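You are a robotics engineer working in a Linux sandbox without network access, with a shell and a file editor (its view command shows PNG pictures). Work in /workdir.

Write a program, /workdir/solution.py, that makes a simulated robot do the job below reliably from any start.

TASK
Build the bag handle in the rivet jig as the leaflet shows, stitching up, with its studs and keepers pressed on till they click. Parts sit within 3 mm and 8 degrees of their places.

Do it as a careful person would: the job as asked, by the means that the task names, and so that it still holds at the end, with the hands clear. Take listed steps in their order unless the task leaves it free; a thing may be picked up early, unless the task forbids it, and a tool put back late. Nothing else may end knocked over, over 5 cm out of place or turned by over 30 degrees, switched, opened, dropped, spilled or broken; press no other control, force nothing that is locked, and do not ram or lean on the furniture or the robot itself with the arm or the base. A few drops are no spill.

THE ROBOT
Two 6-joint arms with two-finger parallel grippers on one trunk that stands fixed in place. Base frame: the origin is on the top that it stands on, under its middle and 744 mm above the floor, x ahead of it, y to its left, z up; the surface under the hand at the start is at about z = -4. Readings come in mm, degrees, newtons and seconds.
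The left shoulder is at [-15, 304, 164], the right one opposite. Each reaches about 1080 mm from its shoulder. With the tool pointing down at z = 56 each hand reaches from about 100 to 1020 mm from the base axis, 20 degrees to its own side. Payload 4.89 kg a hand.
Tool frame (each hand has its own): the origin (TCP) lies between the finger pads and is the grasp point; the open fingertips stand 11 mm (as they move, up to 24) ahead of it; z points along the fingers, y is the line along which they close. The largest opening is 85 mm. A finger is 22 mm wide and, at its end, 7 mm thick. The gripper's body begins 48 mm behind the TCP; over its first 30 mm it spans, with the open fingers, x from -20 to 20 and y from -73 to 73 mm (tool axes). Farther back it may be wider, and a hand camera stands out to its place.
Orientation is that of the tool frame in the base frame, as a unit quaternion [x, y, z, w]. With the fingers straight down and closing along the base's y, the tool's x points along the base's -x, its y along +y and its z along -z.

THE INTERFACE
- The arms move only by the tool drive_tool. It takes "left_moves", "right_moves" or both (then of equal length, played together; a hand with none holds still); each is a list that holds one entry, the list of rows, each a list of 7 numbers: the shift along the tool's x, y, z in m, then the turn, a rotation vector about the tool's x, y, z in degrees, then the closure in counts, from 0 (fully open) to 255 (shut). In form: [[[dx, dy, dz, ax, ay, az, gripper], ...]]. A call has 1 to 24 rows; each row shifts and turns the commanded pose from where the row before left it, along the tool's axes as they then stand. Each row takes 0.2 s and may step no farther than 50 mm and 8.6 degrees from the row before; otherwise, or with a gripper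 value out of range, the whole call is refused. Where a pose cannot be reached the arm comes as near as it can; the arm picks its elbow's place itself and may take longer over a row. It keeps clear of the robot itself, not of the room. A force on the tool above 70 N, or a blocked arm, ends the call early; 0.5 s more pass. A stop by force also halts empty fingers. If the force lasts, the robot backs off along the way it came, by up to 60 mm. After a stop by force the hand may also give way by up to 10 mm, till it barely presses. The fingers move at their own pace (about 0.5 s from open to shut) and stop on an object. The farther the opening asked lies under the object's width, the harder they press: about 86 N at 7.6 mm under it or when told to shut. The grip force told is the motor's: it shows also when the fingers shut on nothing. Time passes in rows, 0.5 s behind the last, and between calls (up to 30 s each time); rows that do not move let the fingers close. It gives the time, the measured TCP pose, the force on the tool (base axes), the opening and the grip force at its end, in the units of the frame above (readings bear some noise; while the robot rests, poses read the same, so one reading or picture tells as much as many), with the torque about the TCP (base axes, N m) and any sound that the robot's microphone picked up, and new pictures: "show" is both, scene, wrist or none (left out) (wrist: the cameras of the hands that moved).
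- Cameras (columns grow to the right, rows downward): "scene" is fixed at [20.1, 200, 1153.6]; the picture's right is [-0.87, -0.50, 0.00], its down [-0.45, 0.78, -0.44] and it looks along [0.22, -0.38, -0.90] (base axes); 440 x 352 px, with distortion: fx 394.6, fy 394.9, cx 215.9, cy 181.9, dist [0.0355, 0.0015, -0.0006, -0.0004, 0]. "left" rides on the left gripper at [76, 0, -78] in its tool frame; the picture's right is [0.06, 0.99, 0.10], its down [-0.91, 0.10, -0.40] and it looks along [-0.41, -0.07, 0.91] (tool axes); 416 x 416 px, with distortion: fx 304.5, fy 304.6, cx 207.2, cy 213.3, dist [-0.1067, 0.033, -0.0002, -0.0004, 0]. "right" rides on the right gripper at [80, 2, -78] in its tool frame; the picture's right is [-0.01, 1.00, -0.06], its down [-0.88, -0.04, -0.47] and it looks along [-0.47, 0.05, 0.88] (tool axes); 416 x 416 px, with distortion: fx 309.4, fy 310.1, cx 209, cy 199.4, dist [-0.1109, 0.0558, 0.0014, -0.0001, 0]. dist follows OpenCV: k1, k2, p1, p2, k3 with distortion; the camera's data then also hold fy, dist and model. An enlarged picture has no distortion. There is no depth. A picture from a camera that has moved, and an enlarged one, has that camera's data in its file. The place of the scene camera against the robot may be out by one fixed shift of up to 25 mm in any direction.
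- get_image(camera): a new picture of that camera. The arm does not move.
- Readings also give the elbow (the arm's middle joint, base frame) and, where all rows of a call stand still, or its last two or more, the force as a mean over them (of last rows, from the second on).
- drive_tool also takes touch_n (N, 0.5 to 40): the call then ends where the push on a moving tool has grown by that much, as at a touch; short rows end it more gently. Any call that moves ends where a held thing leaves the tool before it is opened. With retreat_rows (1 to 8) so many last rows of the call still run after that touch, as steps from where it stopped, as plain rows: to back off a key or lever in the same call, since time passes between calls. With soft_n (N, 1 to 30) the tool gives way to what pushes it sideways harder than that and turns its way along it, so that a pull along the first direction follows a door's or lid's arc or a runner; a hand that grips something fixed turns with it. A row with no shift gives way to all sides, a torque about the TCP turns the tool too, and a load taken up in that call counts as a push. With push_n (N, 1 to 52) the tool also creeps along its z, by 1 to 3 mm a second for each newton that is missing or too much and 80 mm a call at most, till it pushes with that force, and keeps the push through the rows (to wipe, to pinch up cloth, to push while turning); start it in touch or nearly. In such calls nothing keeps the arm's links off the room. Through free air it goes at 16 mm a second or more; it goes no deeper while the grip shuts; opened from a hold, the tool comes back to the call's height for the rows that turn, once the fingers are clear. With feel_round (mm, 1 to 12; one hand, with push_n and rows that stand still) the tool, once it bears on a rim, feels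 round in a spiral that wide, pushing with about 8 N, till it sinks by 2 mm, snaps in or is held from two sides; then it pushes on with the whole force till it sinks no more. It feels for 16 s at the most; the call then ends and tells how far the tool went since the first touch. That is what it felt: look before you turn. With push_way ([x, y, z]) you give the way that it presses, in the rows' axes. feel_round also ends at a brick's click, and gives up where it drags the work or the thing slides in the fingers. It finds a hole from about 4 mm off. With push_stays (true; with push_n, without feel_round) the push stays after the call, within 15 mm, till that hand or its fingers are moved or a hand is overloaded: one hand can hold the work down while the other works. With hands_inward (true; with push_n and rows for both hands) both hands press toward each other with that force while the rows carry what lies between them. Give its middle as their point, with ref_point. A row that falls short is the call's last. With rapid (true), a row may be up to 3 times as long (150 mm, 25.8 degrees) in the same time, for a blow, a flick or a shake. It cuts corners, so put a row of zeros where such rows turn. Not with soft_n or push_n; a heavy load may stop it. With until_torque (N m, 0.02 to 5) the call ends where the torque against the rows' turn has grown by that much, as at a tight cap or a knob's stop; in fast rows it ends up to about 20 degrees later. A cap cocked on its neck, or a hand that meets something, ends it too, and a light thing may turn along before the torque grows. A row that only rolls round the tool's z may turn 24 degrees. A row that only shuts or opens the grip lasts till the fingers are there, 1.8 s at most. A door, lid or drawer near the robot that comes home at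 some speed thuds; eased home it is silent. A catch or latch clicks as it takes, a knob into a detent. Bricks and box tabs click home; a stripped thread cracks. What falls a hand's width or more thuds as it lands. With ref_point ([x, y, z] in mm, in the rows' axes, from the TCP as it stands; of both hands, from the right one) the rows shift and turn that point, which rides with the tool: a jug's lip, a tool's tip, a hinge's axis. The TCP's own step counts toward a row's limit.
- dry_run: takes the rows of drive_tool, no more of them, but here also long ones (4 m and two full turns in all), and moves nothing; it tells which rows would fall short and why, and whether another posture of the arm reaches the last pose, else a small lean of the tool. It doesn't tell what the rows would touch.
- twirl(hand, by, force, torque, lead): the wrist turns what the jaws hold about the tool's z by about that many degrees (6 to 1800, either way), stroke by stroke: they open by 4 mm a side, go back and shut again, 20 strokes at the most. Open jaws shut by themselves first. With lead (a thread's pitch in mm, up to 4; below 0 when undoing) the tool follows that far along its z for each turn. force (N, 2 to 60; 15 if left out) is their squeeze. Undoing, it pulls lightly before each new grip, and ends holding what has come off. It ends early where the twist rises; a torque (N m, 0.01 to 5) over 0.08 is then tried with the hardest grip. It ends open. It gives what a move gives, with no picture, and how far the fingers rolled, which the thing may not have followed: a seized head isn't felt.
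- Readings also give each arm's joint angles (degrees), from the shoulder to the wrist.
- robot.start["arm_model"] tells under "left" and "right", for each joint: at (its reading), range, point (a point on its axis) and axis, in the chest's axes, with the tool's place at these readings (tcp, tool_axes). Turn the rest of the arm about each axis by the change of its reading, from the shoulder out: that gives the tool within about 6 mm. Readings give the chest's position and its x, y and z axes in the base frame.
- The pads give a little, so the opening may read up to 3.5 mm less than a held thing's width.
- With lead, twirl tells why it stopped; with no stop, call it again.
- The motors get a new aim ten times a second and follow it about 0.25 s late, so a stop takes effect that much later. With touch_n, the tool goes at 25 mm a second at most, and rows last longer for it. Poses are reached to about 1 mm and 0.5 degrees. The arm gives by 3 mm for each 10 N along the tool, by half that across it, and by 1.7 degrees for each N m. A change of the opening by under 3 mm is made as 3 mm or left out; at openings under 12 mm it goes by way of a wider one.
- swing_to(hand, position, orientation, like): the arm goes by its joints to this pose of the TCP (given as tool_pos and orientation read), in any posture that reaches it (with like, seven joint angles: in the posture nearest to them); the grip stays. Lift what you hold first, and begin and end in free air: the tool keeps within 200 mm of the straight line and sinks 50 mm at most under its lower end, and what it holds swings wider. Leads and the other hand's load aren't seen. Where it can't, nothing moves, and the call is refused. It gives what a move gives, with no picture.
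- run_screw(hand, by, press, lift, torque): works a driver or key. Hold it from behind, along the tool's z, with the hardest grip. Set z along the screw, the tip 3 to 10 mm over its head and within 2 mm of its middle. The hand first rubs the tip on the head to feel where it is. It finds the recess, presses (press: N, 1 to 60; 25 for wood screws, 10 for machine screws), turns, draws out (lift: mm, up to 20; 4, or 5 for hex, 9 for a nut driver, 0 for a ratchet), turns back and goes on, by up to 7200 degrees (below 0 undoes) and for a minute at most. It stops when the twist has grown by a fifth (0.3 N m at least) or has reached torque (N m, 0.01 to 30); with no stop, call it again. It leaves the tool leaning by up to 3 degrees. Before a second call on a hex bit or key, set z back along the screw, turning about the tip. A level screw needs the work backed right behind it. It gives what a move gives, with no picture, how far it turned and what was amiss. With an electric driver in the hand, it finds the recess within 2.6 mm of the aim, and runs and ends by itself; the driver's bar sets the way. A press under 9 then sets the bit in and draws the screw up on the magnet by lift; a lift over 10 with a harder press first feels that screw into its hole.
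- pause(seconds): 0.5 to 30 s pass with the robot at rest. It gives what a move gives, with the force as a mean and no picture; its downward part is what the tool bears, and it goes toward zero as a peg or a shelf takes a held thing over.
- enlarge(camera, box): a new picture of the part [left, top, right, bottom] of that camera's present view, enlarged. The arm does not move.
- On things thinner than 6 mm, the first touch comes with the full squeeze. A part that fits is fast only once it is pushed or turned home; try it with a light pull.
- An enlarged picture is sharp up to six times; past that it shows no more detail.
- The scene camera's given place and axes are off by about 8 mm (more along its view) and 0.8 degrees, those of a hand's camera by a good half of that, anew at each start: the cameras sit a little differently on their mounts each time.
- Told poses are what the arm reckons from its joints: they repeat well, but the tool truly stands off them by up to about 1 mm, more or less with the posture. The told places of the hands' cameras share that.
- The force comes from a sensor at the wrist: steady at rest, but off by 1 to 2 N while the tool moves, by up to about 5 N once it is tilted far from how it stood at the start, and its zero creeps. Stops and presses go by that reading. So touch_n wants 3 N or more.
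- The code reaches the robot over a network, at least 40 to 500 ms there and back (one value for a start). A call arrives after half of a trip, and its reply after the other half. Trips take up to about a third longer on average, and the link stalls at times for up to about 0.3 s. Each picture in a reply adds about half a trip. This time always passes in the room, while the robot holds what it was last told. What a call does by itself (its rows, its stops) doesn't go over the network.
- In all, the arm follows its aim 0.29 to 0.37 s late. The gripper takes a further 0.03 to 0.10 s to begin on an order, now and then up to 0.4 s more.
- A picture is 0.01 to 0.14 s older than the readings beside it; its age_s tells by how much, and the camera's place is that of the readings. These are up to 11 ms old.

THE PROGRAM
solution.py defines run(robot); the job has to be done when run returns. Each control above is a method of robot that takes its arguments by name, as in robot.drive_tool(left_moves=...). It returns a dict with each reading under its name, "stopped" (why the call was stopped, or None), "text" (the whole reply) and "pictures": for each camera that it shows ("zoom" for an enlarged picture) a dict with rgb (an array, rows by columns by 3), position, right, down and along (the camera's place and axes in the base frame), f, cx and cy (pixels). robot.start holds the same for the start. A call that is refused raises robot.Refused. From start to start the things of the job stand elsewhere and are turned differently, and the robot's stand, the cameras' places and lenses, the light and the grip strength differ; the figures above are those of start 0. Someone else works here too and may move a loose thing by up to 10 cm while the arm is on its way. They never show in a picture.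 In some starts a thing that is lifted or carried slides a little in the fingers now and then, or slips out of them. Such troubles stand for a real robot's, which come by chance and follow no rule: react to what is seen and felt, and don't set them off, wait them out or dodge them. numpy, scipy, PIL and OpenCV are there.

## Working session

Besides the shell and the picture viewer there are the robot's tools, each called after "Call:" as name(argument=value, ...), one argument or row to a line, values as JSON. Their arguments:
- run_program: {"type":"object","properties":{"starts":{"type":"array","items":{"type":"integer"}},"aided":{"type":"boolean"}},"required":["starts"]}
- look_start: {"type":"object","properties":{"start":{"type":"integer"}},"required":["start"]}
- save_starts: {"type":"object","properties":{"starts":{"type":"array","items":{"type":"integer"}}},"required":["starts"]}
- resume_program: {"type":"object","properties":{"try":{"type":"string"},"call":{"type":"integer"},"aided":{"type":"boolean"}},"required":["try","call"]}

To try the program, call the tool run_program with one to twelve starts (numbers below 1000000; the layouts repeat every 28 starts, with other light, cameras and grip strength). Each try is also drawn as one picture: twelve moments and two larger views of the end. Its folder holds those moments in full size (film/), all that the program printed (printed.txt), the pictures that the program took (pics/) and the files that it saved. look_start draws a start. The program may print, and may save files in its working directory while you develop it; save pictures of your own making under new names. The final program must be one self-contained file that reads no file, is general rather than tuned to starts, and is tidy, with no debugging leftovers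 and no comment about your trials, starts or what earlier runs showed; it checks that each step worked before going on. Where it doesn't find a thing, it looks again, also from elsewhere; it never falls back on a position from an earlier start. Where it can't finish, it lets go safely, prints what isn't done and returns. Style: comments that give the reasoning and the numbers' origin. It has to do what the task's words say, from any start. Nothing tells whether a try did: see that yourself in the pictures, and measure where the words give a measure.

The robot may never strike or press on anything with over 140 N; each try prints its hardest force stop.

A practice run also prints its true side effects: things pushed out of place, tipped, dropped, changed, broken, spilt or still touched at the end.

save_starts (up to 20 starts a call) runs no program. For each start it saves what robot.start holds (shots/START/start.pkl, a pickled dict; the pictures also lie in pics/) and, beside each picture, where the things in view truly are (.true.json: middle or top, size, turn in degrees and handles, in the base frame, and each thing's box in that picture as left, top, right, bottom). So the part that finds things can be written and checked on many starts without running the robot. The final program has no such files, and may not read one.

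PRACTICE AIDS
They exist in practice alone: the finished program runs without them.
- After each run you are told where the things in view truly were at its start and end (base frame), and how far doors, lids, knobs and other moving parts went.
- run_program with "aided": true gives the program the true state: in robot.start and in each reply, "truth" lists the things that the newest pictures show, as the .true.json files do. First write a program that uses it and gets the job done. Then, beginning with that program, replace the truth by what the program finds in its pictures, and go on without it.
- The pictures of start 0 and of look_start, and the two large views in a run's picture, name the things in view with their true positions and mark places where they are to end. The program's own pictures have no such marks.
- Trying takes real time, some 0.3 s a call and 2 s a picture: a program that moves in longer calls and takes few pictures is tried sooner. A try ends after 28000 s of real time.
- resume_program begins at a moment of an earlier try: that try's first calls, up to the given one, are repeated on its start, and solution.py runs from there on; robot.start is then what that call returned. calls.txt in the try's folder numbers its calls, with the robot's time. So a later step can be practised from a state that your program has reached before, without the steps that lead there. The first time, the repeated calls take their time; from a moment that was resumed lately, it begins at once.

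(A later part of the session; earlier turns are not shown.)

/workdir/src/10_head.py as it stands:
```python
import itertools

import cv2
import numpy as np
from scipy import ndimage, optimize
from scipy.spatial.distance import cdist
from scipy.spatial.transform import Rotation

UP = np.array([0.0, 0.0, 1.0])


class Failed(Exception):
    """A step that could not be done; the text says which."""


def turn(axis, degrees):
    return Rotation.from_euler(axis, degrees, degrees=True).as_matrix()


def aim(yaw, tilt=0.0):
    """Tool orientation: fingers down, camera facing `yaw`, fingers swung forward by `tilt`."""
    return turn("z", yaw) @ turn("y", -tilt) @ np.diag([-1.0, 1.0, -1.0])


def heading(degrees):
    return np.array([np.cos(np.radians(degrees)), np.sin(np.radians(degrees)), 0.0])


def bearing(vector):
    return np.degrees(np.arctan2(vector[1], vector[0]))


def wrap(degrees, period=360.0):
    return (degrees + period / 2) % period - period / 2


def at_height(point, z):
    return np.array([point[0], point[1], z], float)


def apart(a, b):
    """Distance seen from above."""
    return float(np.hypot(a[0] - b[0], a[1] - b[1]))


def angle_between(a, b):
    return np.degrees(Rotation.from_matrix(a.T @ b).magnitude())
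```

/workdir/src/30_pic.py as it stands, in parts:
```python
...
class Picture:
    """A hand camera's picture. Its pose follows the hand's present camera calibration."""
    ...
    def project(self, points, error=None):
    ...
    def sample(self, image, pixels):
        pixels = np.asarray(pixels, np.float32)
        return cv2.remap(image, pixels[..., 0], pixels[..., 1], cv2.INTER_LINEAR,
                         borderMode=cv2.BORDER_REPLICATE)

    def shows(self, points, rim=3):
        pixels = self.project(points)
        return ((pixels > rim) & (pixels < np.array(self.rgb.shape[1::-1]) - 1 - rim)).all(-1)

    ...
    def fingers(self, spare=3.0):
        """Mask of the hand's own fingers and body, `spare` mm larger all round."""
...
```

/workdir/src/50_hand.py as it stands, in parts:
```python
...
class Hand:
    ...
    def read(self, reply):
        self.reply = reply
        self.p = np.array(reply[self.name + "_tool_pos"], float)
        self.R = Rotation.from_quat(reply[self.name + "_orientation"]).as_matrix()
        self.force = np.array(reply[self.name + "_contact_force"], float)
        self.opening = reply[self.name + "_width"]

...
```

Call:
run_program(
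  starts=[100,101,102,103,104,105,106,107,108,109,110,111],
  aided=true,
)

```text
start 100: the program ran to its end; ended at 48 s after 32 calls; force stops 0; side effects: none; picture: runs/009_start100/film.png
truly, at the start (base frame, mm): beige lining strip middle [266.0, 231.0, 19.0], turned -161.0 degrees; red core strip middle [240.0, 359.0, 19.0], turned 1.0 degrees; stitched black top strip middle [257.0, 290.0, 19.0], turned 11.0 degrees; brown ring tab middle [267.0, -406.0, 18.0], turned -93.0 degrees; brass rivet post middle [362.0, -321.0, 9.0], turned -165.0 degrees; brass rivet post middle [387.0, -510.0, 9.0], turned 120.0 degrees; brass rivet post middle [233.0, -498.0, 9.0], turned -114.0 degrees; brass keeper middle [372.0, -264.0, 5.0], turned 15.0 degrees; brass keeper middle [422.0, -15.0, 5.0], turned 28.0 degrees; silver dome stud middle [431.0, -130.0, 6.0], turned -167.0 degrees; silver dome stud middle [424.0, -299.0, 6.0], turned -152.0 degrees; silver dome stud middle [617.0, -414.0, 6.0], turned 15.0 degrees; silver dome stud middle [456.0, -175.0, 6.0], turned 34.0 degrees; leaflet middle [610.0, -5.0, 134.0], turned -82.0 degrees; tab rest middle [298.0, -405.0, 8.0], turned -93.0 degrees
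truly, at the end (base frame, mm): beige lining strip middle [266.0, 231.0, 19.0], turned -161.0 degrees; red core strip middle [240.0, 359.0, 19.0], turned 1.0 degrees; stitched black top strip middle [257.0, 290.0, 19.0], turned 11.0 degrees; brown ring tab middle [267.0, -406.0, 18.0], turned -93.0 degrees; brown ring tab middle [326.0, -423.0, 18.0], turned -93.0 degrees; brass rivet post middle [362.0, -321.0, 9.0], turned -165.0 degrees; brass rivet post middle [387.0, -510.0, 9.0], turned 120.0 degrees; brass rivet post middle [233.0, -498.0, 9.0], turned -114.0 degrees; brass rivet post middle [156.0, -349.0, 9.0], turned 113.0 degrees; brass rivet post middle [133.0, -248.0, 9.0], turned -148.0 degrees; brass keeper middle [372.0, -264.0, 5.0], turned 15.0 degrees; brass keeper middle [422.0, -15.0, 5.0], turned 28.0 degrees; silver dome stud middle [431.0, -130.0, 6.0], turned -167.0 degrees; silver dome stud middle [424.0, -299.0, 6.0], turned -152.0 degrees; silver dome stud middle [428.0, -406.0, 6.0], turned -6.0 degrees; tab rest middle [298.0, -405.0, 8.0], turned -93.0 degrees

start 101: the program ran to its end; ended at 60 s after 32 calls; force stops 0; side effects: none; picture: runs/009_start101/film.png
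truly, at the start (base frame, mm): beige lining strip middle [217.0, 172.0, 16.0], turned 46.0 degrees; red core strip middle [145.0, 259.0, 16.0], turned -136.0 degrees; stitched black top strip middle [172.0, 215.0, 16.0], turned -136.0 degrees; brown ring tab middle [369.0, -462.0, 17.0], turned -66.0 degrees; brown ring tab middle [427.0, -437.0, 17.0], turned -66.0 degrees; brass rivet post middle [348.0, -42.0, 7.0], turned 95.0 degrees; brass rivet post middle [473.0, -179.0, 7.0], turned -107.0 degrees; brass rivet post middle [318.0, -474.0, 7.0], turned -173.0 degrees; brass rivet post middle [175.0, -346.0, 7.0], turned -128.0 degrees; brass keeper middle [449.0, -261.0, 3.0], turned 63.0 degrees; silver dome stud middle [399.0, -51.0, 4.0], turned 32.0 degrees; silver dome stud middle [228.0, -612.0, 4.0], turned 166.0 degrees; silver dome stud middle [254.0, -408.0, 4.0], turned 46.0 degrees; silver dome stud middle [495.0, -519.0, 4.0], turned -22.0 degrees; leaflet middle [640.0, -147.0, 126.0], turned -84.0 degrees
truly, at the end (base frame, mm): beige lining strip middle [217.0, 172.0, 16.0], turned 46.0 degrees; red core strip middle [145.0, 259.0, 16.0], turned -136.0 degrees; stitched black top strip middle [172.0, 215.0, 16.0], turned -136.0 degrees; brown ring tab middle [369.0, -462.0, 17.0], turned -66.0 degrees; brown ring tab middle [427.0, -437.0, 17.0], turned -66.0 degrees; brass rivet post middle [348.0, -42.0, 7.0], turned 95.0 degrees; brass rivet post middle [473.0, -179.0, 7.0], turned -107.0 degrees; brass rivet post middle [420.0, -313.0, 7.0], turned 34.0 degrees; brass rivet post middle [318.0, -474.0, 7.0], turned -173.0 degrees; brass rivet post middle [175.0, -346.0, 7.0], turned -128.0 degrees; brass keeper middle [449.0,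 -261.0, 3.0], turned 63.0 degrees; brass keeper middle [227.0, -124.0, 3.0], turned -71.0 degrees; silver dome stud middle [246.0, -252.0, 4.0], turned 95.0 degrees; silver dome stud middle [399.0, -51.0, 4.0], turned 32.0 degrees; silver dome stud middle [228.0, -612.0, 4.0], turned 166.0 degrees; silver dome stud middle [254.0, -408.0, 4.0], turned 46.0 degrees

start 102: the program ran to its end; ended at 47 s after 32 calls; force stops 0; side effects: none; picture: runs/009_start102/film.png
truly, at the start (base frame, mm): stitched black top strip middle [129.0, 155.0, 16.0], turned -172.0 degrees; red core strip middle [106.0, 265.0, 16.0], turned -173.0 degrees; beige lining strip middle [118.0, 212.0, 16.0], turned -171.0 degrees; brown ring tab middle [285.0, -472.0, 17.0], turned -65.0 degrees; brown ring tab middle [337.0, -439.0, 17.0], turned -34.0 degrees; brass rivet post middle [357.0, -85.0, 7.0], turned 110.0 degrees; brass rivet post middle [558.0, -473.0, 7.0], turned -29.0 degrees; brass rivet post middle [413.0, -346.0, 7.0], turned -4.0 degrees; brass keeper middle [454.0, -490.0, 3.0], turned -162.0 degrees; brass keeper middle [376.0, -330.0, 3.0], turned 178.0 degrees; silver dome stud middle [375.0, -593.0, 4.0], turned -90.0 degrees; silver dome stud middle [331.0, -141.0, 4.0], turned 179.0 degrees; silver dome stud middle [292.0, -609.0, 4.0], turned -20.0 degrees; leaflet middle [581.0, -1.0, 132.0], turned -81.0 degrees
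truly, at the end (base frame, mm): stitched black top strip middle [129.0, 155.0, 16.0], turned -172.0 degrees; red core strip middle [106.0, 265.0, 16.0], turned -173.0 degrees; beige lining strip middle [118.0, 212.0, 16.0], turned -171.0 degrees; brown ring tab middle [285.0, -472.0, 17.0], turned -65.0 degrees; brown ring tab middle [337.0, -439.0, 17.0], turned -34.0 degrees; brass rivet post middle [457.0, -403.0, 7.0], turned -118.0 degrees; brass rivet post middle [357.0, -85.0, 7.0], turned 110.0 degrees; brass rivet post middle [558.0, -473.0, 7.0], turned -29.0 degrees; brass rivet post middle [190.0, -339.0, 7.0], turned -148.0 degrees; brass rivet post middle [413.0, -346.0, 7.0], turned -4.0 degrees; brass keeper middle [454.0, -490.0, 3.0], turned -162.0 degrees; brass keeper middle [376.0, -330.0, 3.0], turned 178.0 degrees; silver dome stud middle [77.0, -206.0, 4.0], turned 3.0 degrees; silver dome stud middle [375.0, -593.0, 4.0], turned -90.0 degrees; silver dome stud middle [331.0, -141.0, 4.0], turned 179.0 degrees; silver dome stud middle [292.0, -609.0, 4.0], turned -20.0 degrees

start 103: the program ran to its end; ended at 53 s after 31 calls; force stops 0; side effects: none; picture: runs/009_start103/film.png
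truly, at the start (base frame, mm): stitched black top strip middle [205.0, 219.0, 18.0], turned 3.0 degrees; red core strip middle [184.0, 333.0, 18.0], turned -175.0 degrees; beige lining strip middle [197.0, 276.0, 18.0], turned -175.0 degrees; brown ring tab middle [176.0, -282.0, 17.0], turned -106.0 degrees; brown ring tab middle [226.0, -311.0, 17.0], turned -130.0 degrees; brass rivet post middle [380.0, 77.0, 7.0], turned -50.0 degrees; brass rivet post middle [413.0, 27.0, 7.0], turned 77.0 degrees; brass rivet post middle [340.0, -448.0, 7.0], turned 32.0 degrees; brass rivet post middle [336.0, -388.0, 7.0], turned 70.0 degrees; brass keeper middle [445.0, -64.0, 3.0], turned -76.0 degrees; brass keeper middle [584.0, -287.0, 3.0], turned 79.0 degrees; silver dome stud middle [403.0, -462.0, 4.0], turned 159.0 degrees; silver dome stud middle [483.0, -219.0, 4.0], turned 80.0 degrees; silver dome stud middle [235.0, -435.0, 4.0], turned 129.0 degrees; silver dome stud middle [479.0, -369.0, 4.0], turned 130.0 degrees; leaflet middle [626.0, 18.0, 128.0], turned -78.0 degrees
truly, at the end (base frame, mm): stitched black top strip middle [205.0, 219.0, 18.0], turned 3.0 degrees; red core strip middle [184.0, 333.0, 18.0], turned -175.0 degrees; beige lining strip middle [197.0, 276.0, 18.0], turned -175.0 degrees; brown ring tab middle [176.0, -282.0, 17.0], turned -106.0 degrees; brown ring tab middle [226.0, -311.0, 17.0], turned -130.0 degrees; brass rivet post middle [174.0, -47.0, 7.0], turned 20.0 degrees; brass rivet post middle [380.0, 77.0, 7.0], turned -50.0 degrees; brass rivet post middle [340.0, -448.0, 7.0], turned 32.0 degrees; brass rivet post middle [336.0, -388.0, 7.0], turned 70.0 degrees; brass keeper middle [445.0, -64.0, 3.0], turned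 -76.0 degrees; brass keeper middle [584.0, -287.0, 3.0], turned 79.0 degrees; silver dome stud middle [403.0, -462.0, 4.0], turned 159.0 degrees; silver dome stud middle [256.0, -168.0, 4.0], turned 47.0 degrees; silver dome stud middle [483.0, -219.0, 4.0], turned 80.0 degrees; silver dome stud middle [235.0, -435.0, 4.0], turned 129.0 degrees; silver dome stud middle [479.0, -369.0, 4.0], turned 130.0 degrees

start 104: the program ran to its end; ended at 53 s after 31 calls; force stops 0; side effects: none; picture: runs/009_start104/film.png
truly, at the start (base frame, mm): beige lining strip middle [262.0, 236.0, 13.0], turned -6.0 degrees; red core strip middle [270.0, 366.0, 13.0], turned 0.0 degrees; stitched black top strip middle [267.0, 298.0, 13.0], turned 180.0 degrees; brown ring tab middle [291.0, -439.0, 14.0], turned -53.0 degrees; brown ring tab middle [339.0, -402.0, 14.0], turned -52.0 degrees; brass rivet post middle [502.0, -466.0, 4.0], turned 175.0 degrees; brass rivet post middle [301.0, -528.0, 4.0], turned 40.0 degrees; brass rivet post middle [525.0, -332.0, 4.0], turned 103.0 degrees; brass keeper middle [583.0, -471.0, 0.0], turned 64.0 degrees; silver dome stud middle [379.0, -33.0, 1.0], turned -180.0 degrees; silver dome stud middle [439.0, -213.0, 1.0], turned 26.0 degrees; silver dome stud middle [461.0, -399.0, 1.0], turned 50.0 degrees; silver dome stud middle [269.0, -484.0, 1.0], turned 137.0 degrees; silver dome stud middle [435.0, -97.0, 1.0], turned -173.0 degrees; leaflet middle [613.0, -8.0, 135.0], turned -76.0 degrees; tab rest middle [313.0, -418.0, 3.0], turned -53.0 degrees
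truly, at the end (base frame, mm): beige lining strip middle [262.0, 236.0, 13.0], turned -6.0 degrees; red core strip middle [270.0, 366.0, 13.0], turned 0.0 degrees; stitched black top strip middle [267.0, 298.0, 13.0], turned 180.0 degrees; brown ring tab middle [291.0, -439.0, 14.0], turned -53.0 degrees; brown ring tab middle [339.0, -402.0, 14.0], turned -52.0 degrees; brass rivet post middle [502.0, -466.0, 4.0], turned 175.0 degrees; brass rivet post middle [301.0, -528.0, 4.0], turned 40.0 degrees; brass rivet post middle [525.0, -332.0, 4.0], turned 103.0 degrees; brass rivet post middle [220.0, -304.0, 4.0], turned 52.0 degrees; brass keeper middle [583.0, -471.0, 0.0], turned 64.0 degrees; brass keeper middle [195.0, -162.0, 0.0], turned 60.0 degrees; silver dome stud middle [379.0, -33.0, 1.0], turned -180.0 degrees; silver dome stud middle [439.0, -213.0, 1.0], turned 26.0 degrees; silver dome stud middle [461.0, -399.0, 1.0], turned 50.0 degrees; silver dome stud middle [269.0, -484.0, 1.0], turned 137.0 degrees; silver dome stud middle [435.0, -97.0, 1.0], turned -173.0 degrees

start 105: the program ran to its end; ended at 43 s after 31 calls; force stops 0; side effects: none; picture: runs/009_start105/film.png
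truly, at the start (base frame, mm): beige lining strip middle [295.0, 310.0, 17.0], turned 19.0 degrees; red core strip middle [286.0, 374.0, 17.0], turned 3.0 degrees; stitched black top strip middle [297.0, 248.0, 17.0], turned -160.0 degrees; brown ring tab middle [276.0, -363.0, 16.0], turned -68.0 degrees; brown ring tab middle [327.0, -328.0, 16.0], turned -63.0 degrees; brass rivet post middle [260.0, -48.0, 7.0], turned -172.0 degrees; brass rivet post middle [460.0, -82.0, 7.0], turned -94.0 degrees; brass rivet post middle [447.0, 6.0, 7.0], turned 130.0 degrees; brass rivet post middle [365.0, -467.0, 7.0], turned 90.0 degrees; brass rivet post middle [133.0, -296.0, 7.0], turned 154.0 degrees; brass keeper middle [653.0, -370.0, 3.0], turned -145.0 degrees; brass keeper middle [327.0, -493.0, 3.0], turned -46.0 degrees; silver dome stud middle [513.0, -410.0, 3.0], turned 173.0 degrees; silver dome stud middle [403.0, 26.0, 3.0], turned -88.0 degrees; silver dome stud middle [508.0, -157.0, 3.0], turned 119.0 degrees; silver dome stud middle [498.0, -299.0, 3.0], turned 37.0 degrees
truly, at the end (base frame, mm): beige lining strip middle [295.0, 310.0, 17.0], turned 19.0 degrees; red core strip middle [286.0, 374.0, 17.0], turned 3.0 degrees; stitched black top strip middle [297.0, 248.0, 17.0], turned -160.0 degrees; brown ring tab middle [276.0, -363.0, 16.0], turned -68.0 degrees; brown ring tab middle [327.0, -328.0, 16.0], turned -63.0 degrees; brass rivet post middle [260.0, -48.0, 7.0], turned -172.0 degrees; brass rivet post middle [460.0, -82.0, 7.0], turned -94.0 degrees; brass rivet post middle [447.0, 6.0, 7.0], turned 130.0 degrees; brass rivet post middle [365.0, -467.0, 7.0], turned 90.0 degrees; brass rivet post middle [133.0, -296.0,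 7.0], turned 154.0 degrees; brass keeper middle [653.0, -370.0, 3.0], turned -145.0 degrees; brass keeper middle [327.0, -493.0, 3.0], turned -46.0 degrees; silver dome stud middle [513.0, -410.0, 3.0], turned 173.0 degrees; silver dome stud middle [403.0, 26.0, 3.0], turned -88.0 degrees; silver dome stud middle [508.0, -157.0, 3.0], turned 119.0 degrees; silver dome stud middle [498.0, -299.0, 3.0], turned 37.0 degrees

start 106: the program ran to its end; ended at 57 s after 31 calls; force stops 0; side effects: none; picture: runs/009_start106/film.png
truly, at the start (base frame, mm): stitched black top strip middle [235.0, 198.0, 17.0], turned 9.0 degrees; red core strip middle [224.0, 316.0, 17.0], turned -161.0 degrees; beige lining strip middle [226.0, 252.0, 17.0], turned 11.0 degrees; brown ring tab middle [367.0, -497.0, 18.0], turned -41.0 degrees; brown ring tab middle [413.0, -459.0, 18.0], turned -32.0 degrees; brass rivet post middle [469.0, -145.0, 8.0], turned 136.0 degrees; brass rivet post middle [504.0, -180.0, 8.0], turned -140.0 degrees; brass rivet post middle [199.0, -551.0, 8.0], turned 35.0 degrees; brass keeper middle [292.0, -665.0, 4.0], turned -149.0 degrees; brass keeper middle [555.0, -381.0, 4.0], turned -165.0 degrees; silver dome stud middle [430.0, -183.0, 5.0], turned 47.0 degrees; silver dome stud middle [479.0, -587.0, 5.0], turned 45.0 degrees; silver dome stud middle [315.0, -619.0, 5.0], turned -139.0 degrees; leaflet middle [655.0, -68.0, 141.0], turned -75.0 degrees
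truly, at the end (base frame, mm): stitched black top strip middle [235.0, 198.0, 17.0], turned 9.0 degrees; red core strip middle [224.0, 316.0, 17.0], turned -161.0 degrees; beige lining strip middle [226.0, 252.0, 17.0], turned 11.0 degrees; brown ring tab middle [367.0, -497.0, 18.0], turned -41.0 degrees; brown ring tab middle [413.0, -459.0, 18.0], turned -32.0 degrees; brass rivet post middle [488.0, -325.0, 8.0], turned 33.0 degrees; brass rivet post middle [469.0, -145.0, 8.0], turned 136.0 degrees; brass rivet post middle [504.0, -180.0, 8.0], turned -140.0 degrees; brass rivet post middle [199.0, -551.0, 8.0], turned 35.0 degrees; brass rivet post middle [188.0, -231.0, 8.0], turned 99.0 degrees; brass keeper middle [292.0, -665.0, 4.0], turned -149.0 degrees; brass keeper middle [555.0, -381.0, 4.0], turned -165.0 degrees; silver dome stud middle [430.0, -183.0, 5.0], turned 47.0 degrees; silver dome stud middle [479.0, -587.0, 5.0], turned 45.0 degrees; silver dome stud middle [315.0, -619.0, 5.0], turned -139.0 degrees; silver dome stud middle [222.0, -442.0, 5.0], turned -146.0 degrees

start 107: the program ran to its end; ended at 44 s after 31 calls; force stops 0; side effects: none; picture: runs/009_start107/film.png
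truly, at the start (base frame, mm): stitched black top strip middle [311.0, 398.0, 12.0], turned -147.0 degrees; red core strip middle [286.0, 447.0, 12.0], turned 37.0 degrees; beige lining strip middle [343.0, 343.0, 12.0], turned 27.0 degrees; brown ring tab middle [218.0, -302.0, 10.0], turned -71.0 degrees; brown ring tab middle [272.0, -287.0, 11.0], turned -86.0 degrees; brass rivet post middle [416.0, -342.0, 0.0], turned -95.0 degrees; brass keeper middle [510.0, -381.0, -4.0], turned -111.0 degrees; brass keeper middle [458.0, -230.0, -4.0], turned 123.0 degrees; silver dome stud middle [253.0, -195.0, -3.0], turned 97.0 degrees; silver dome stud middle [342.0, -269.0, -3.0], turned -118.0 degrees; silver dome stud middle [407.0, -75.0, -3.0], turned 118.0 degrees; silver dome stud middle [327.0, -311.0, -3.0], turned 31.0 degrees; silver dome stud middle [121.0, -68.0, -3.0], turned -148.0 degrees; leaflet middle [634.0, 25.0, 123.0], turned -90.0 degrees; tab rest middle [241.0, -286.0, 0.0], turned -86.0 degrees
truly, at the end (base frame, mm): stitched black top strip middle [311.0, 398.0, 12.0], turned -147.0 degrees; red core strip middle [286.0, 447.0, 12.0], turned 37.0 degrees; beige lining strip middle [343.0, 343.0, 12.0], turned 27.0 degrees; brown ring tab middle [218.0, -302.0, 10.0], turned -71.0 degrees; brown ring tab middle [272.0, -287.0, 11.0], turned -86.0 degrees; brass rivet post middle [399.0, 1.0, 0.0], turned -68.0 degrees; brass rivet post middle [204.0, -181.0, 0.0], turned 78.0 degrees; brass rivet post middle [339.0, 53.0, 0.0], turned 71.0 degrees; brass rivet post middle [416.0, -342.0, 0.0], turned -95.0 degrees; brass rivet post middle [31.0, -181.0, 0.0], turned 142.0 degrees; brass keeper middle [510.0, -381.0, -4.0], turned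 -111.0 degrees; brass keeper middle [458.0, -230.0, -4.0], turned 123.0 degrees; silver dome stud middle [253.0, -195.0, -3.0], turned 97.0 degrees; silver dome stud middle [342.0, -269.0, -3.0], turned -118.0 degrees; silver dome stud middle [407.0, -75.0, -3.0], turned 118.0 degrees; silver dome stud middle [327.0, -311.0, -3.0], turned 31.0 degrees

start 108: the program ran to its end; ended at 47 s after 31 calls; force stops 0; side effects: none; picture: runs/009_start108/film.png
truly, at the start (base frame, mm): stitched black top strip middle [333.0, 507.0, 16.0], turned -174.0 degrees; red core strip middle [333.0, 576.0, 16.0], turned 22.0 degrees; beige lining strip middle [337.0, 446.0, 16.0], turned 12.0 degrees; brown ring tab middle [275.0, -224.0, 17.0], turned -31.0 degrees; brown ring tab middle [321.0, -185.0, 17.0], turned -49.0 degrees; brass rivet post middle [532.0, -207.0, 7.0], turned 129.0 degrees; brass rivet post middle [437.0, -225.0, 7.0], turned 4.0 degrees; brass keeper middle [373.0, 51.0, 3.0], turned 109.0 degrees; brass keeper middle [314.0, 282.0, 3.0], turned 144.0 degrees; silver dome stud middle [337.0, -340.0, 4.0], turned 17.0 degrees; silver dome stud middle [351.0, 101.0, 4.0], turned -151.0 degrees; silver dome stud middle [126.0, 181.0, 4.0], turned 122.0 degrees; silver dome stud middle [402.0, -169.0, 4.0], turned 178.0 degrees; leaflet middle [583.0, 199.0, 140.0], turned -79.0 degrees; tab rest middle [296.0, -203.0, 6.0], turned -49.0 degrees
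truly, at the end (base frame, mm): stitched black top strip middle [333.0, 507.0, 16.0], turned -174.0 degrees; red core strip middle [333.0, 576.0, 16.0], turned 22.0 degrees; beige lining strip middle [337.0, 446.0, 16.0], turned 12.0 degrees; brown ring tab middle [275.0, -224.0, 17.0], turned -31.0 degrees; brown ring tab middle [321.0, -185.0, 17.0], turned -49.0 degrees; brass rivet post middle [347.0, -149.0, 7.0], turned 176.0 degrees; brass rivet post middle [338.0, -376.0, 7.0], turned -176.0 degrees; brass rivet post middle [179.0, -21.0, 7.0], turned 25.0 degrees; brass rivet post middle [532.0, -207.0, 7.0], turned 129.0 degrees; brass rivet post middle [437.0, -225.0, 7.0], turned 4.0 degrees; brass keeper middle [373.0, 51.0, 3.0], turned 109.0 degrees; brass keeper middle [314.0, 282.0, 3.0], turned 144.0 degrees; silver dome stud middle [337.0, -340.0, 4.0], turned 17.0 degrees; silver dome stud middle [351.0, 101.0, 4.0], turned -151.0 degrees; silver dome stud middle [126.0, 181.0, 4.0], turned 122.0 degrees; silver dome stud middle [402.0, -169.0, 4.0], turned 178.0 degrees

start 109: the program ran to its end; ended at 48 s after 31 calls; force stops 0; side effects: none; picture: runs/009_start109/film.png
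truly, at the start (base frame, mm): stitched black top strip middle [541.0, 396.0, 18.0], turned -12.0 degrees; red core strip middle [537.0, 455.0, 18.0], turned -10.0 degrees; beige lining strip middle [541.0, 338.0, 18.0], turned -8.0 degrees; brown ring tab middle [305.0, -165.0, 17.0], turned -95.0 degrees; brown ring tab middle [366.0, -168.0, 17.0], turned -98.0 degrees; brass rivet post middle [490.0, -5.0, 8.0], turned -82.0 degrees; brass rivet post middle [225.0, 197.0, 8.0], turned 59.0 degrees; brass keeper middle [465.0, 93.0, 4.0], turned 69.0 degrees; silver dome stud middle [263.0, 210.0, 5.0], turned -135.0 degrees; leather rest middle [540.0, 394.0, 7.0], turned -92.0 degrees; leaflet middle [643.0, 15.0, 124.0], turned -98.0 degrees; tab rest middle [337.0, -152.0, 6.0], turned -90.0 degrees
truly, at the end (base frame, mm): stitched black top strip middle [541.0, 396.0, 18.0], turned -12.0 degrees; red core strip middle [537.0, 455.0, 18.0], turned -10.0 degrees; beige lining strip middle [541.0, 338.0, 18.0], turned -8.0 degrees; brown ring tab middle [305.0, -165.0, 17.0], turned -95.0 degrees; brown ring tab middle [366.0, -168.0, 17.0], turned -98.0 degrees; brass rivet post middle [189.0, 67.0, 8.0], turned 22.0 degrees; brass rivet post middle [490.0, -5.0, 8.0], turned -82.0 degrees; brass rivet post middle [363.0, -40.0, 8.0], turned 69.0 degrees; brass rivet post middle [225.0, 197.0, 8.0], turned 59.0 degrees; brass rivet post middle [184.0, -336.0, 8.0], turned -61.0 degrees; brass keeper middle [465.0, 93.0, 4.0], turned 69.0 degrees; brass keeper middle [350.0, -326.0, 4.0], turned 144.0 degrees; silver dome stud middle [263.0, 210.0, 5.0], turned -135.0 degrees; silver dome stud middle [344.0, -277.0, 5.0], turned -64.0 degrees; silver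 dome stud middle [79.0, -143.0, 5.0], turned -131.0 degrees; silver dome stud middle [117.0, -36.0, 5.0], turned 157.0 degrees

start 110: the program ran to its end; ended at 57 s after 32 calls; force stops 0; side effects: none; picture: runs/009_start110/film.png
truly, at the start (base frame, mm): beige lining strip middle [288.0, 278.0, 18.0], turned 160.0 degrees; red core strip middle [310.0, 332.0, 18.0], turned -33.0 degrees; stitched black top strip middle [262.0, 236.0, 18.0], turned 164.0 degrees; brown ring tab middle [208.0, -316.0, 18.0], turned -85.0 degrees; brown ring tab middle [267.0, -311.0, 18.0], turned -85.0 degrees; brass rivet post middle [327.0, -230.0, 7.0], turned -150.0 degrees; brass rivet post middle [228.0, -480.0, 7.0], turned -154.0 degrees; brass rivet post middle [177.0, -541.0, 7.0], turned -71.0 degrees; brass rivet post middle [341.0, -17.0, 7.0], turned -108.0 degrees; brass keeper middle [158.0, -358.0, 3.0], turned -73.0 degrees; brass keeper middle [49.0, -212.0, 3.0], turned -12.0 degrees; silver dome stud middle [265.0, 101.0, 4.0], turned 110.0 degrees; silver dome stud middle [308.0, -93.0, 4.0], turned 15.0 degrees; silver dome stud middle [82.0, -316.0, 4.0], turned 86.0 degrees; silver dome stud middle [274.0, -78.0, 4.0], turned 41.0 degrees; leaflet middle [543.0, -94.0, 135.0], turned -89.0 degrees
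truly, at the end (base frame, mm): beige lining strip middle [288.0, 278.0, 18.0], turned 160.0 degrees; red core strip middle [310.0, 332.0, 18.0], turned -33.0 degrees; stitched black top strip middle [262.0, 236.0, 18.0], turned 164.0 degrees; brown ring tab middle [208.0, -316.0, 18.0], turned -85.0 degrees; brown ring tab middle [267.0, -311.0, 18.0], turned -85.0 degrees; brass rivet post middle [28.0, -154.0, 7.0], turned -5.0 degrees; brass rivet post middle [327.0, -230.0, 7.0], turned -150.0 degrees; brass rivet post middle [228.0, -480.0, 7.0], turned -154.0 degrees; brass rivet post middle [177.0, -541.0, 7.0], turned -71.0 degrees; brass rivet post middle [341.0, -17.0, 7.0], turned -108.0 degrees; brass keeper middle [158.0, -358.0, 3.0], turned -73.0 degrees; brass keeper middle [49.0, -212.0, 3.0], turned -12.0 degrees; silver dome stud middle [265.0, 101.0, 4.0], turned 110.0 degrees; silver dome stud middle [308.0, -93.0, 4.0], turned 15.0 degrees; silver dome stud middle [82.0, -316.0, 4.0], turned 86.0 degrees; silver dome stud middle [304.0, -412.0, 4.0], turned 22.0 degrees

start 111: the program ran to its end; ended at 43 s after 31 calls; force stops 0; side effects: none; picture: runs/009_start111/film.png
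truly, at the start (base frame, mm): beige lining strip middle [344.0, 334.0, 15.0], turned 160.0 degrees; red core strip middle [372.0, 388.0, 15.0], turned -32.0 degrees; stitched black top strip middle [326.0, 265.0, 15.0], turned -19.0 degrees; brown ring tab middle [26.0, -132.0, 15.0], turned -92.0 degrees; brown ring tab middle [92.0, -148.0, 15.0], turned -80.0 degrees; brass rivet post middle [163.0, 79.0, 5.0], turned -121.0 degrees; brass keeper middle [226.0, -384.0, 1.0], turned 93.0 degrees; silver dome stud middle [344.0, -158.0, 2.0], turned 7.0 degrees; silver dome stud middle [290.0, -147.0, 2.0], turned 88.0 degrees; silver dome stud middle [304.0, -44.0, 2.0], turned 166.0 degrees; leaflet middle [584.0, -28.0, 136.0], turned -105.0 degrees
truly, at the end (base frame, mm): beige lining strip middle [344.0, 334.0, 15.0], turned 160.0 degrees; red core strip middle [372.0, 388.0, 15.0], turned -32.0 degrees; stitched black top strip middle [326.0, 265.0, 15.0], turned -19.0 degrees; brown ring tab middle [26.0, -132.0, 15.0], turned -92.0 degrees; brown ring tab middle [92.0, -148.0, 15.0], turned -80.0 degrees; brass rivet post middle [64.0, -280.0, 5.0], turned -97.0 degrees; brass rivet post middle [421.0, -383.0, 5.0], turned 68.0 degrees; brass rivet post middle [163.0, 79.0, 5.0], turned -121.0 degrees; brass rivet post middle [250.0, -192.0, 5.0], turned 72.0 degrees; brass rivet post middle [281.0, -384.0, 5.0], turned 25.0 degrees; brass keeper middle [169.0, -522.0, 1.0], turned -89.0 degrees; brass keeper middle [226.0, -384.0, 1.0], turned 93.0 degrees; silver dome stud middle [344.0, -158.0, 2.0], turned 7.0 degrees; silver dome stud middle [294.0, -433.0, 2.0], turned -43.0 degrees; silver dome stud middle [290.0, -147.0, 2.0], turned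 88.0 degrees; silver dome stud middle [304.0, -44.0, 2.0], turned 166.0 degrees
```

```bash
cd /workdir; cat > dev/common.py <<'E'
import pickle,glob,re,json,os,sys,time
for f in sorted(glob.glob('/workdir/src/*.py')): exec(compile(open(f).read(),f,'exec'))
np.set_printoptions(precision=2,suppress=True,linewidth=200)
class FakeHand:
    def __init__(s,e): s.p,s.R,s.opening=e['p'],e['R'],e['opening']; s.camera_error=np.array(e.get('error',np.zeros(6))); s.name=e['hand']; s.sign=1 if s.name=='left' else -1
def pic_of(e): return Picture(FakeHand(e),e['data'])
def surveys(pat='runs/009_*'):
    for f in sorted(glob.glob('/workdir/'+pat+'/**/survey.pkl',recursive=True)):
        log,truth=pickle.load(open(f,'rb')); yield int(re.search(r'start(\d+)',f)[1]),log,truth
def tile(ims,cols,out='/workdir/out/a.png',labels=None):
    ims=[np.ascontiguousarray(np.uint8(np.clip(i if i.ndim==3 else np.dstack([i]*3),0,255))[:,:,::-1]) for i in ims]
    h=max(i.shape[0] for i in ims); w=max(i.shape[1] for i in ims)
    ims=[cv2.copyMakeBorder(i,0,h-i.shape[0]+1,0,w-i.shape[1]+1,cv2.BORDER_CONSTANT) for i in ims]
    if labels:
        for i,l in zip(ims,labels): cv2.putText(i,str(l),(2,11),0,0.38,(0,255,255),1)
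    while len(ims)%cols: ims.append(ims[0]*0)
    cv2.imwrite(out,np.vstack([np.hstack(ims[i:i+cols]) for i in range(0,len(ims),cols)]))
E
cat > dev/leaf0.py <<'E'
exec(open('/workdir/dev/common.py').read())
ims=[];lab=[]
for s,log,truth in surveys():
    t=[x for x in truth if x['name']=='leaflet'][0]; P=pic_of(log[0])
    w,d,h=t['size']; right=heading(t['yaw']); back=heading(t['yaw']+90)
    foot=at_height(t['centre'],t['foot_top_z'][0])-back*d/2
    u,v=np.meshgrid(np.linspace(-.55,.55,440),np.linspace(1.05,-.05,330))
    pts=foot+u[...,None]*w*right+v[...,None]*(back*d+UP*h)
    ims.append(P.sample(P.rgb,P.project(pts))*P.shows(pts)[...,None]); lab.append(s); print(s,w,d/w,h/w)
tile(ims,4,labels=lab)
E
python3 dev/leaf0.py | head -3
```

```text
100 426.0 0.45774647887323944 0.6314553990610329Traceback (most recent call last):
  File "/workdir/dev/leaf0.py", line 4, in <module>
    t=[x for x in truth if x['name']=='leaflet'][0]; P=pic_of(log[0])
      ~~~~~~~~~~~~~~~~~~~~~~~~~~~~~~~~~~~~~~~~~~^^^
IndexError: list index out of range
```

View /workdir/out/a.png

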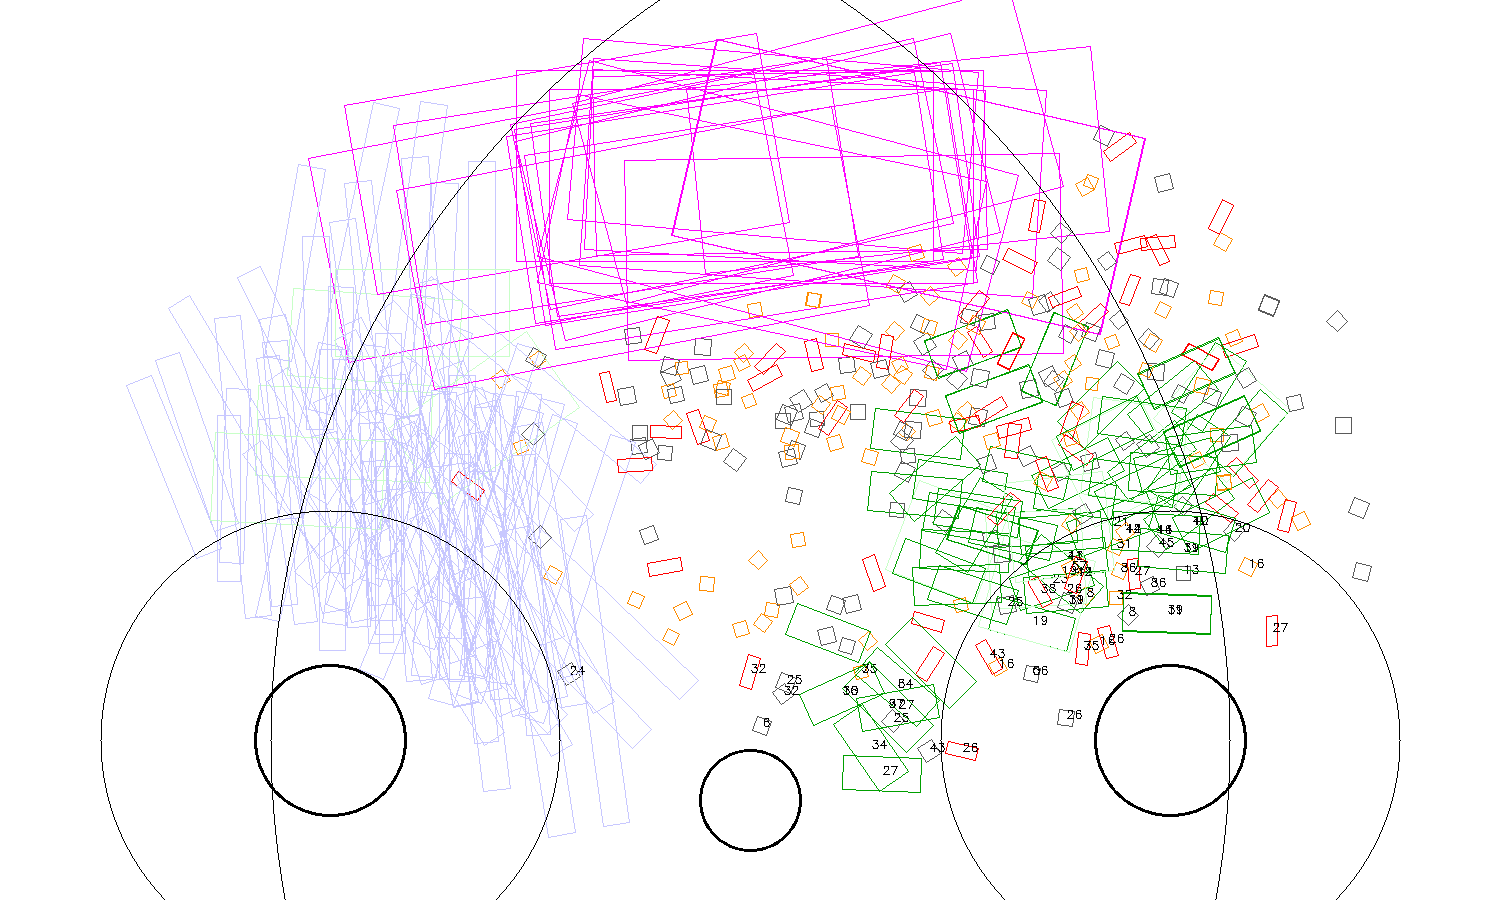

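```bash
cd /workdir; cat >> dev/common.py <<'E'
_T={}
def truth_of(s):
    if not _T:
        def add(k,t):
            L=_T.setdefault(k%28,[])
            if not any(o['name']==t['name'] and apart(o['centre'],t['centre'])<4 for o in L): L.append(t)
        for k in os.listdir('/workdir/shots'):
            for t in json.load(open(f'/workdir/shots/{k}/pics/000_scene.true.json'))['things']: add(int(k),t)
        for k,log,tr in surveys('runs/*'):
            for t in tr: add(k,t)
    return _T[s%28]
E
sed -i "s/    t=\[x for x in truth if x\['name'\]=='leaflet'\]\[0\]/    t=[x for x in truth_of(s) if x['name']=='leaflet']\n    if not t: continue\n    t=t[0]/" dev/leaf0.py; python3 dev/leaf0.py | tail -2; python3 - <<'E'
exec(open('/workdir/dev/common.py').read())
print([(s,len(t),len(truth_of(s))) for s,l,t in surveys()])
E
```

```text
110 435.0 0.45977011494252873 0.632183908045977
111 444.0 0.4572072072072072 0.6306306306306306
[(100, 20, 20), (101, 19, 20), (102, 20, 20), (103, 19, 20), (104, 19, 20), (105, 16, 17), (106, 20, 20), (107, 19, 20), (108, 19, 19), (109, 18, 18), (110, 19, 20), (111, 19, 19)]
```

View /workdir/out/a.png

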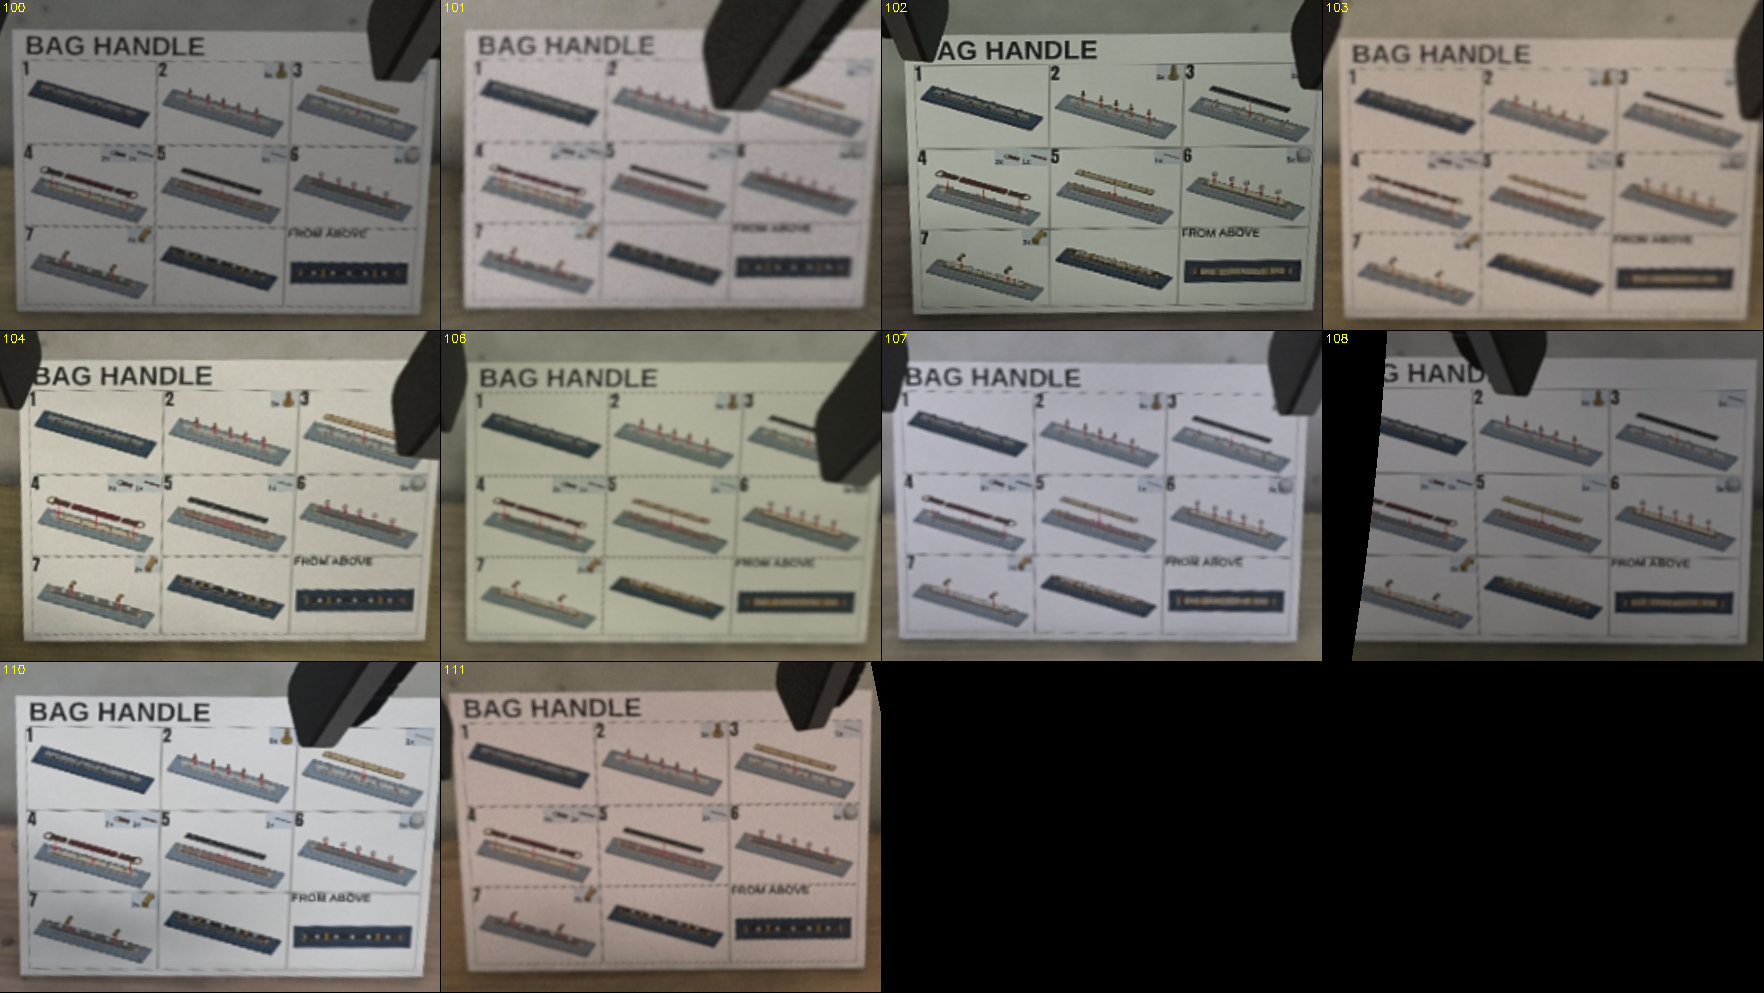

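```bash
cd /workdir; cat > src/40_leaflet.py <<'E'
# ---------------------------------------------------------------------------------------------
# The leaflet
# ---------------------------------------------------------------------------------------------
# The sheet's nine drawings of the jig as lines (left end, right end, darkness), in sheet widths
# to the right of and up from the middle of its lower edge.
DRAWINGS = [((-0.44, 0.548), (-0.19, 0.473), 1.0), ((-0.11, 0.521), (0.14, 0.449), 0.5),
            ((0.21, 0.517), (0.46, 0.445), 0.5), ((-0.44, 0.312), (-0.19, 0.239), 0.5),
            ((-0.11, 0.312), (0.13, 0.243), 0.5), ((0.20, 0.324), (0.45, 0.250), 0.5),
            ((-0.44, 0.117), (-0.19, 0.048), 0.5), ((-0.125, 0.140), (0.12, 0.071), 1.0),
            ((0.19, 0.096), (0.44, 0.096), 1.0)]
SHEET_HEIGHT, SHEET_LEAN, STAND_DEPTH = 0.74, 58.0, 0.46  # in widths; degrees from the table


def on_sheet(sheet, table, places):
    """Base-frame points of places on a sheet (x, y of its foot, bearing of its back, width)."""
    x, y, yaw, width = (np.asarray(sheet, float)[..., i, None] for i in range(4))
    right, up = np.transpose(places)
    back = up * np.cos(np.radians(SHEET_LEAN))
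    cos, sin = np.cos(np.radians(yaw)), np.sin(np.radians(yaw))
    return np.stack([x + width * (back * cos + right * sin), y + width * (back * sin - right * cos),
                     table + width * up * np.sin(np.radians(SHEET_LEAN))], -1)


def darkness(picture, reach):
    """0 on the brightest surface within `reach` pixels, 1 where the picture is black."""
    grey = cv2.GaussianBlur(picture.rgb.astype(np.float32).mean(2), (0, 0), 0.8)
    return 1 - grey / (ndimage.grey_closing(grey, size=reach) + 1)


def match_sheet(picture, table, guesses):
    """The sheet, near the best of the guesses, whose drawings fit the picture, and how well."""
    places, expected = [], []
    for left, right, dark in DRAWINGS:
        for point in np.linspace(left, right, 4):
            places += [point, point - (0.01, 0.04)]
            expected += [dark, 0]
        places += [np.add(left, (-0.035, 0)), np.add(right, (0.035, 0))]
        expected += [0, 0]
    expected = np.array(expected)
    span = np.ptp(picture.project(on_sheet(np.mean(guesses, 0), table, places))[:, 0])
    ink = cv2.GaussianBlur(darkness(picture, int(span / 9)), (0, 0), span / 90)
    hidden = np.float32(picture.fingers())

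    def correlation(sheets):
        points = on_sheet(np.atleast_2d(sheets), table, places)
        pixels = picture.project(points)
        seen = picture.shows(points) & (picture.sample(hidden, pixels) == 0)
        count = seen.sum(1, keepdims=True) + 1e-6
        a, b = ((v - (v * seen).sum(1, keepdims=True) / count) * seen
                for v in (picture.sample(ink, pixels), expected))
        return ((a * b).sum(1) / np.sqrt((a * a).sum(1) * (b * b).sum(1) + 0.5)
                * np.minimum(1, count[:, 0] / (0.6 * len(places))))

    starts = guesses[np.argsort(-correlation(guesses))[:4]]
    fits = [descend(lambda s: -correlation(s)[0], start, (6, 6, 2, 10)) for start in starts]
    best = min(fits, key=lambda fit: fit.fun)
    return best.x, -best.fun


E
cat >> src/10_head.py <<'E'
def descend(cost, start, steps):
    """Downhill simplex from `start`, its first strides being `steps`."""
    simplex = np.vstack([start, start + np.diag(steps)])
    return optimize.minimize(cost, start, method="Nelder-Mead", options=dict(
        initial_simplex=simplex, xatol=0.01 * min(np.abs(steps)), fatol=np.inf, maxfev=500))


E
cat > dev/leaf1.py <<'E'
exec(open('/workdir/dev/common.py').read())
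G=np.array(list(itertools.product(range(400,640,14),range(-280,320,15),range(-21,22,7),range(380,480,25))),float)
for SHEET_LEAN in (54,56,58,60,62):
  ims=[];sc=[]
  for s,log,truth in surveys():
    tz=[x for x in truth if 'stud' in x['name']][0]['foot_top_z'][0]
    P=pic_of(log[0]); t0=time.time(); sh,q=match_sheet(P,tz,G); sc.append(q)
    t=[x for x in truth_of(s) if x['name']=='leaflet']
    if t and SHEET_LEAN==58:
        t=t[0]; foot=np.array(t['centre'])-heading(t['yaw']+90)*t['size'][1]/2
        print(s,round(q,2),sh-[foot[0],foot[1],t['yaw']+90,t['size'][0]],round(time.time()-t0,2))
    u,v=np.meshgrid(np.linspace(-.55,.55,881),np.linspace(.8,-.05,681))
    pts=on_sheet(sh,tz,np.c_[u.ravel(),v.ravel()]).reshape(681,881,3)
    ims.append(P.sample(P.rgb,P.project(pts)).astype(float))
  print(SHEET_LEAN,np.mean(sc))
  if SHEET_LEAN==58: tile([np.mean(ims,0)*1.3],1)
E
python3 dev/leaf1.py
```

```text
54 0.9555339514974013
56 0.952959010619174
100 0.95 [ 6.11  3.35 -0.35 15.54] 0.33
101 0.95 [14.5 -4.7 -0.4 11.9] 0.35
102 0.95 [  7.88 -11.18   0.98  14.16] 0.35
103 0.94 [-0.86 -0.28 -0.27  8.82] 0.34
104 0.96 [10.73 -3.38  0.11 17.26] 0.41
106 0.95 [11.65 -4.88 -0.49 13.16] 0.33
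107 0.94 [12.16  5.66 -0.63 13.16] 0.35
108 0.95 [ 5.13  3.9   0.46 27.94] 0.35
110 0.96 [ 3.39 -1.45  0.17 14.03] 0.4
111 0.94 [12.21 -5.7   1.02 14.38] 0.35
58 0.9476004694542173
60 0.9393962442072868
62 0.9288529341788704
```

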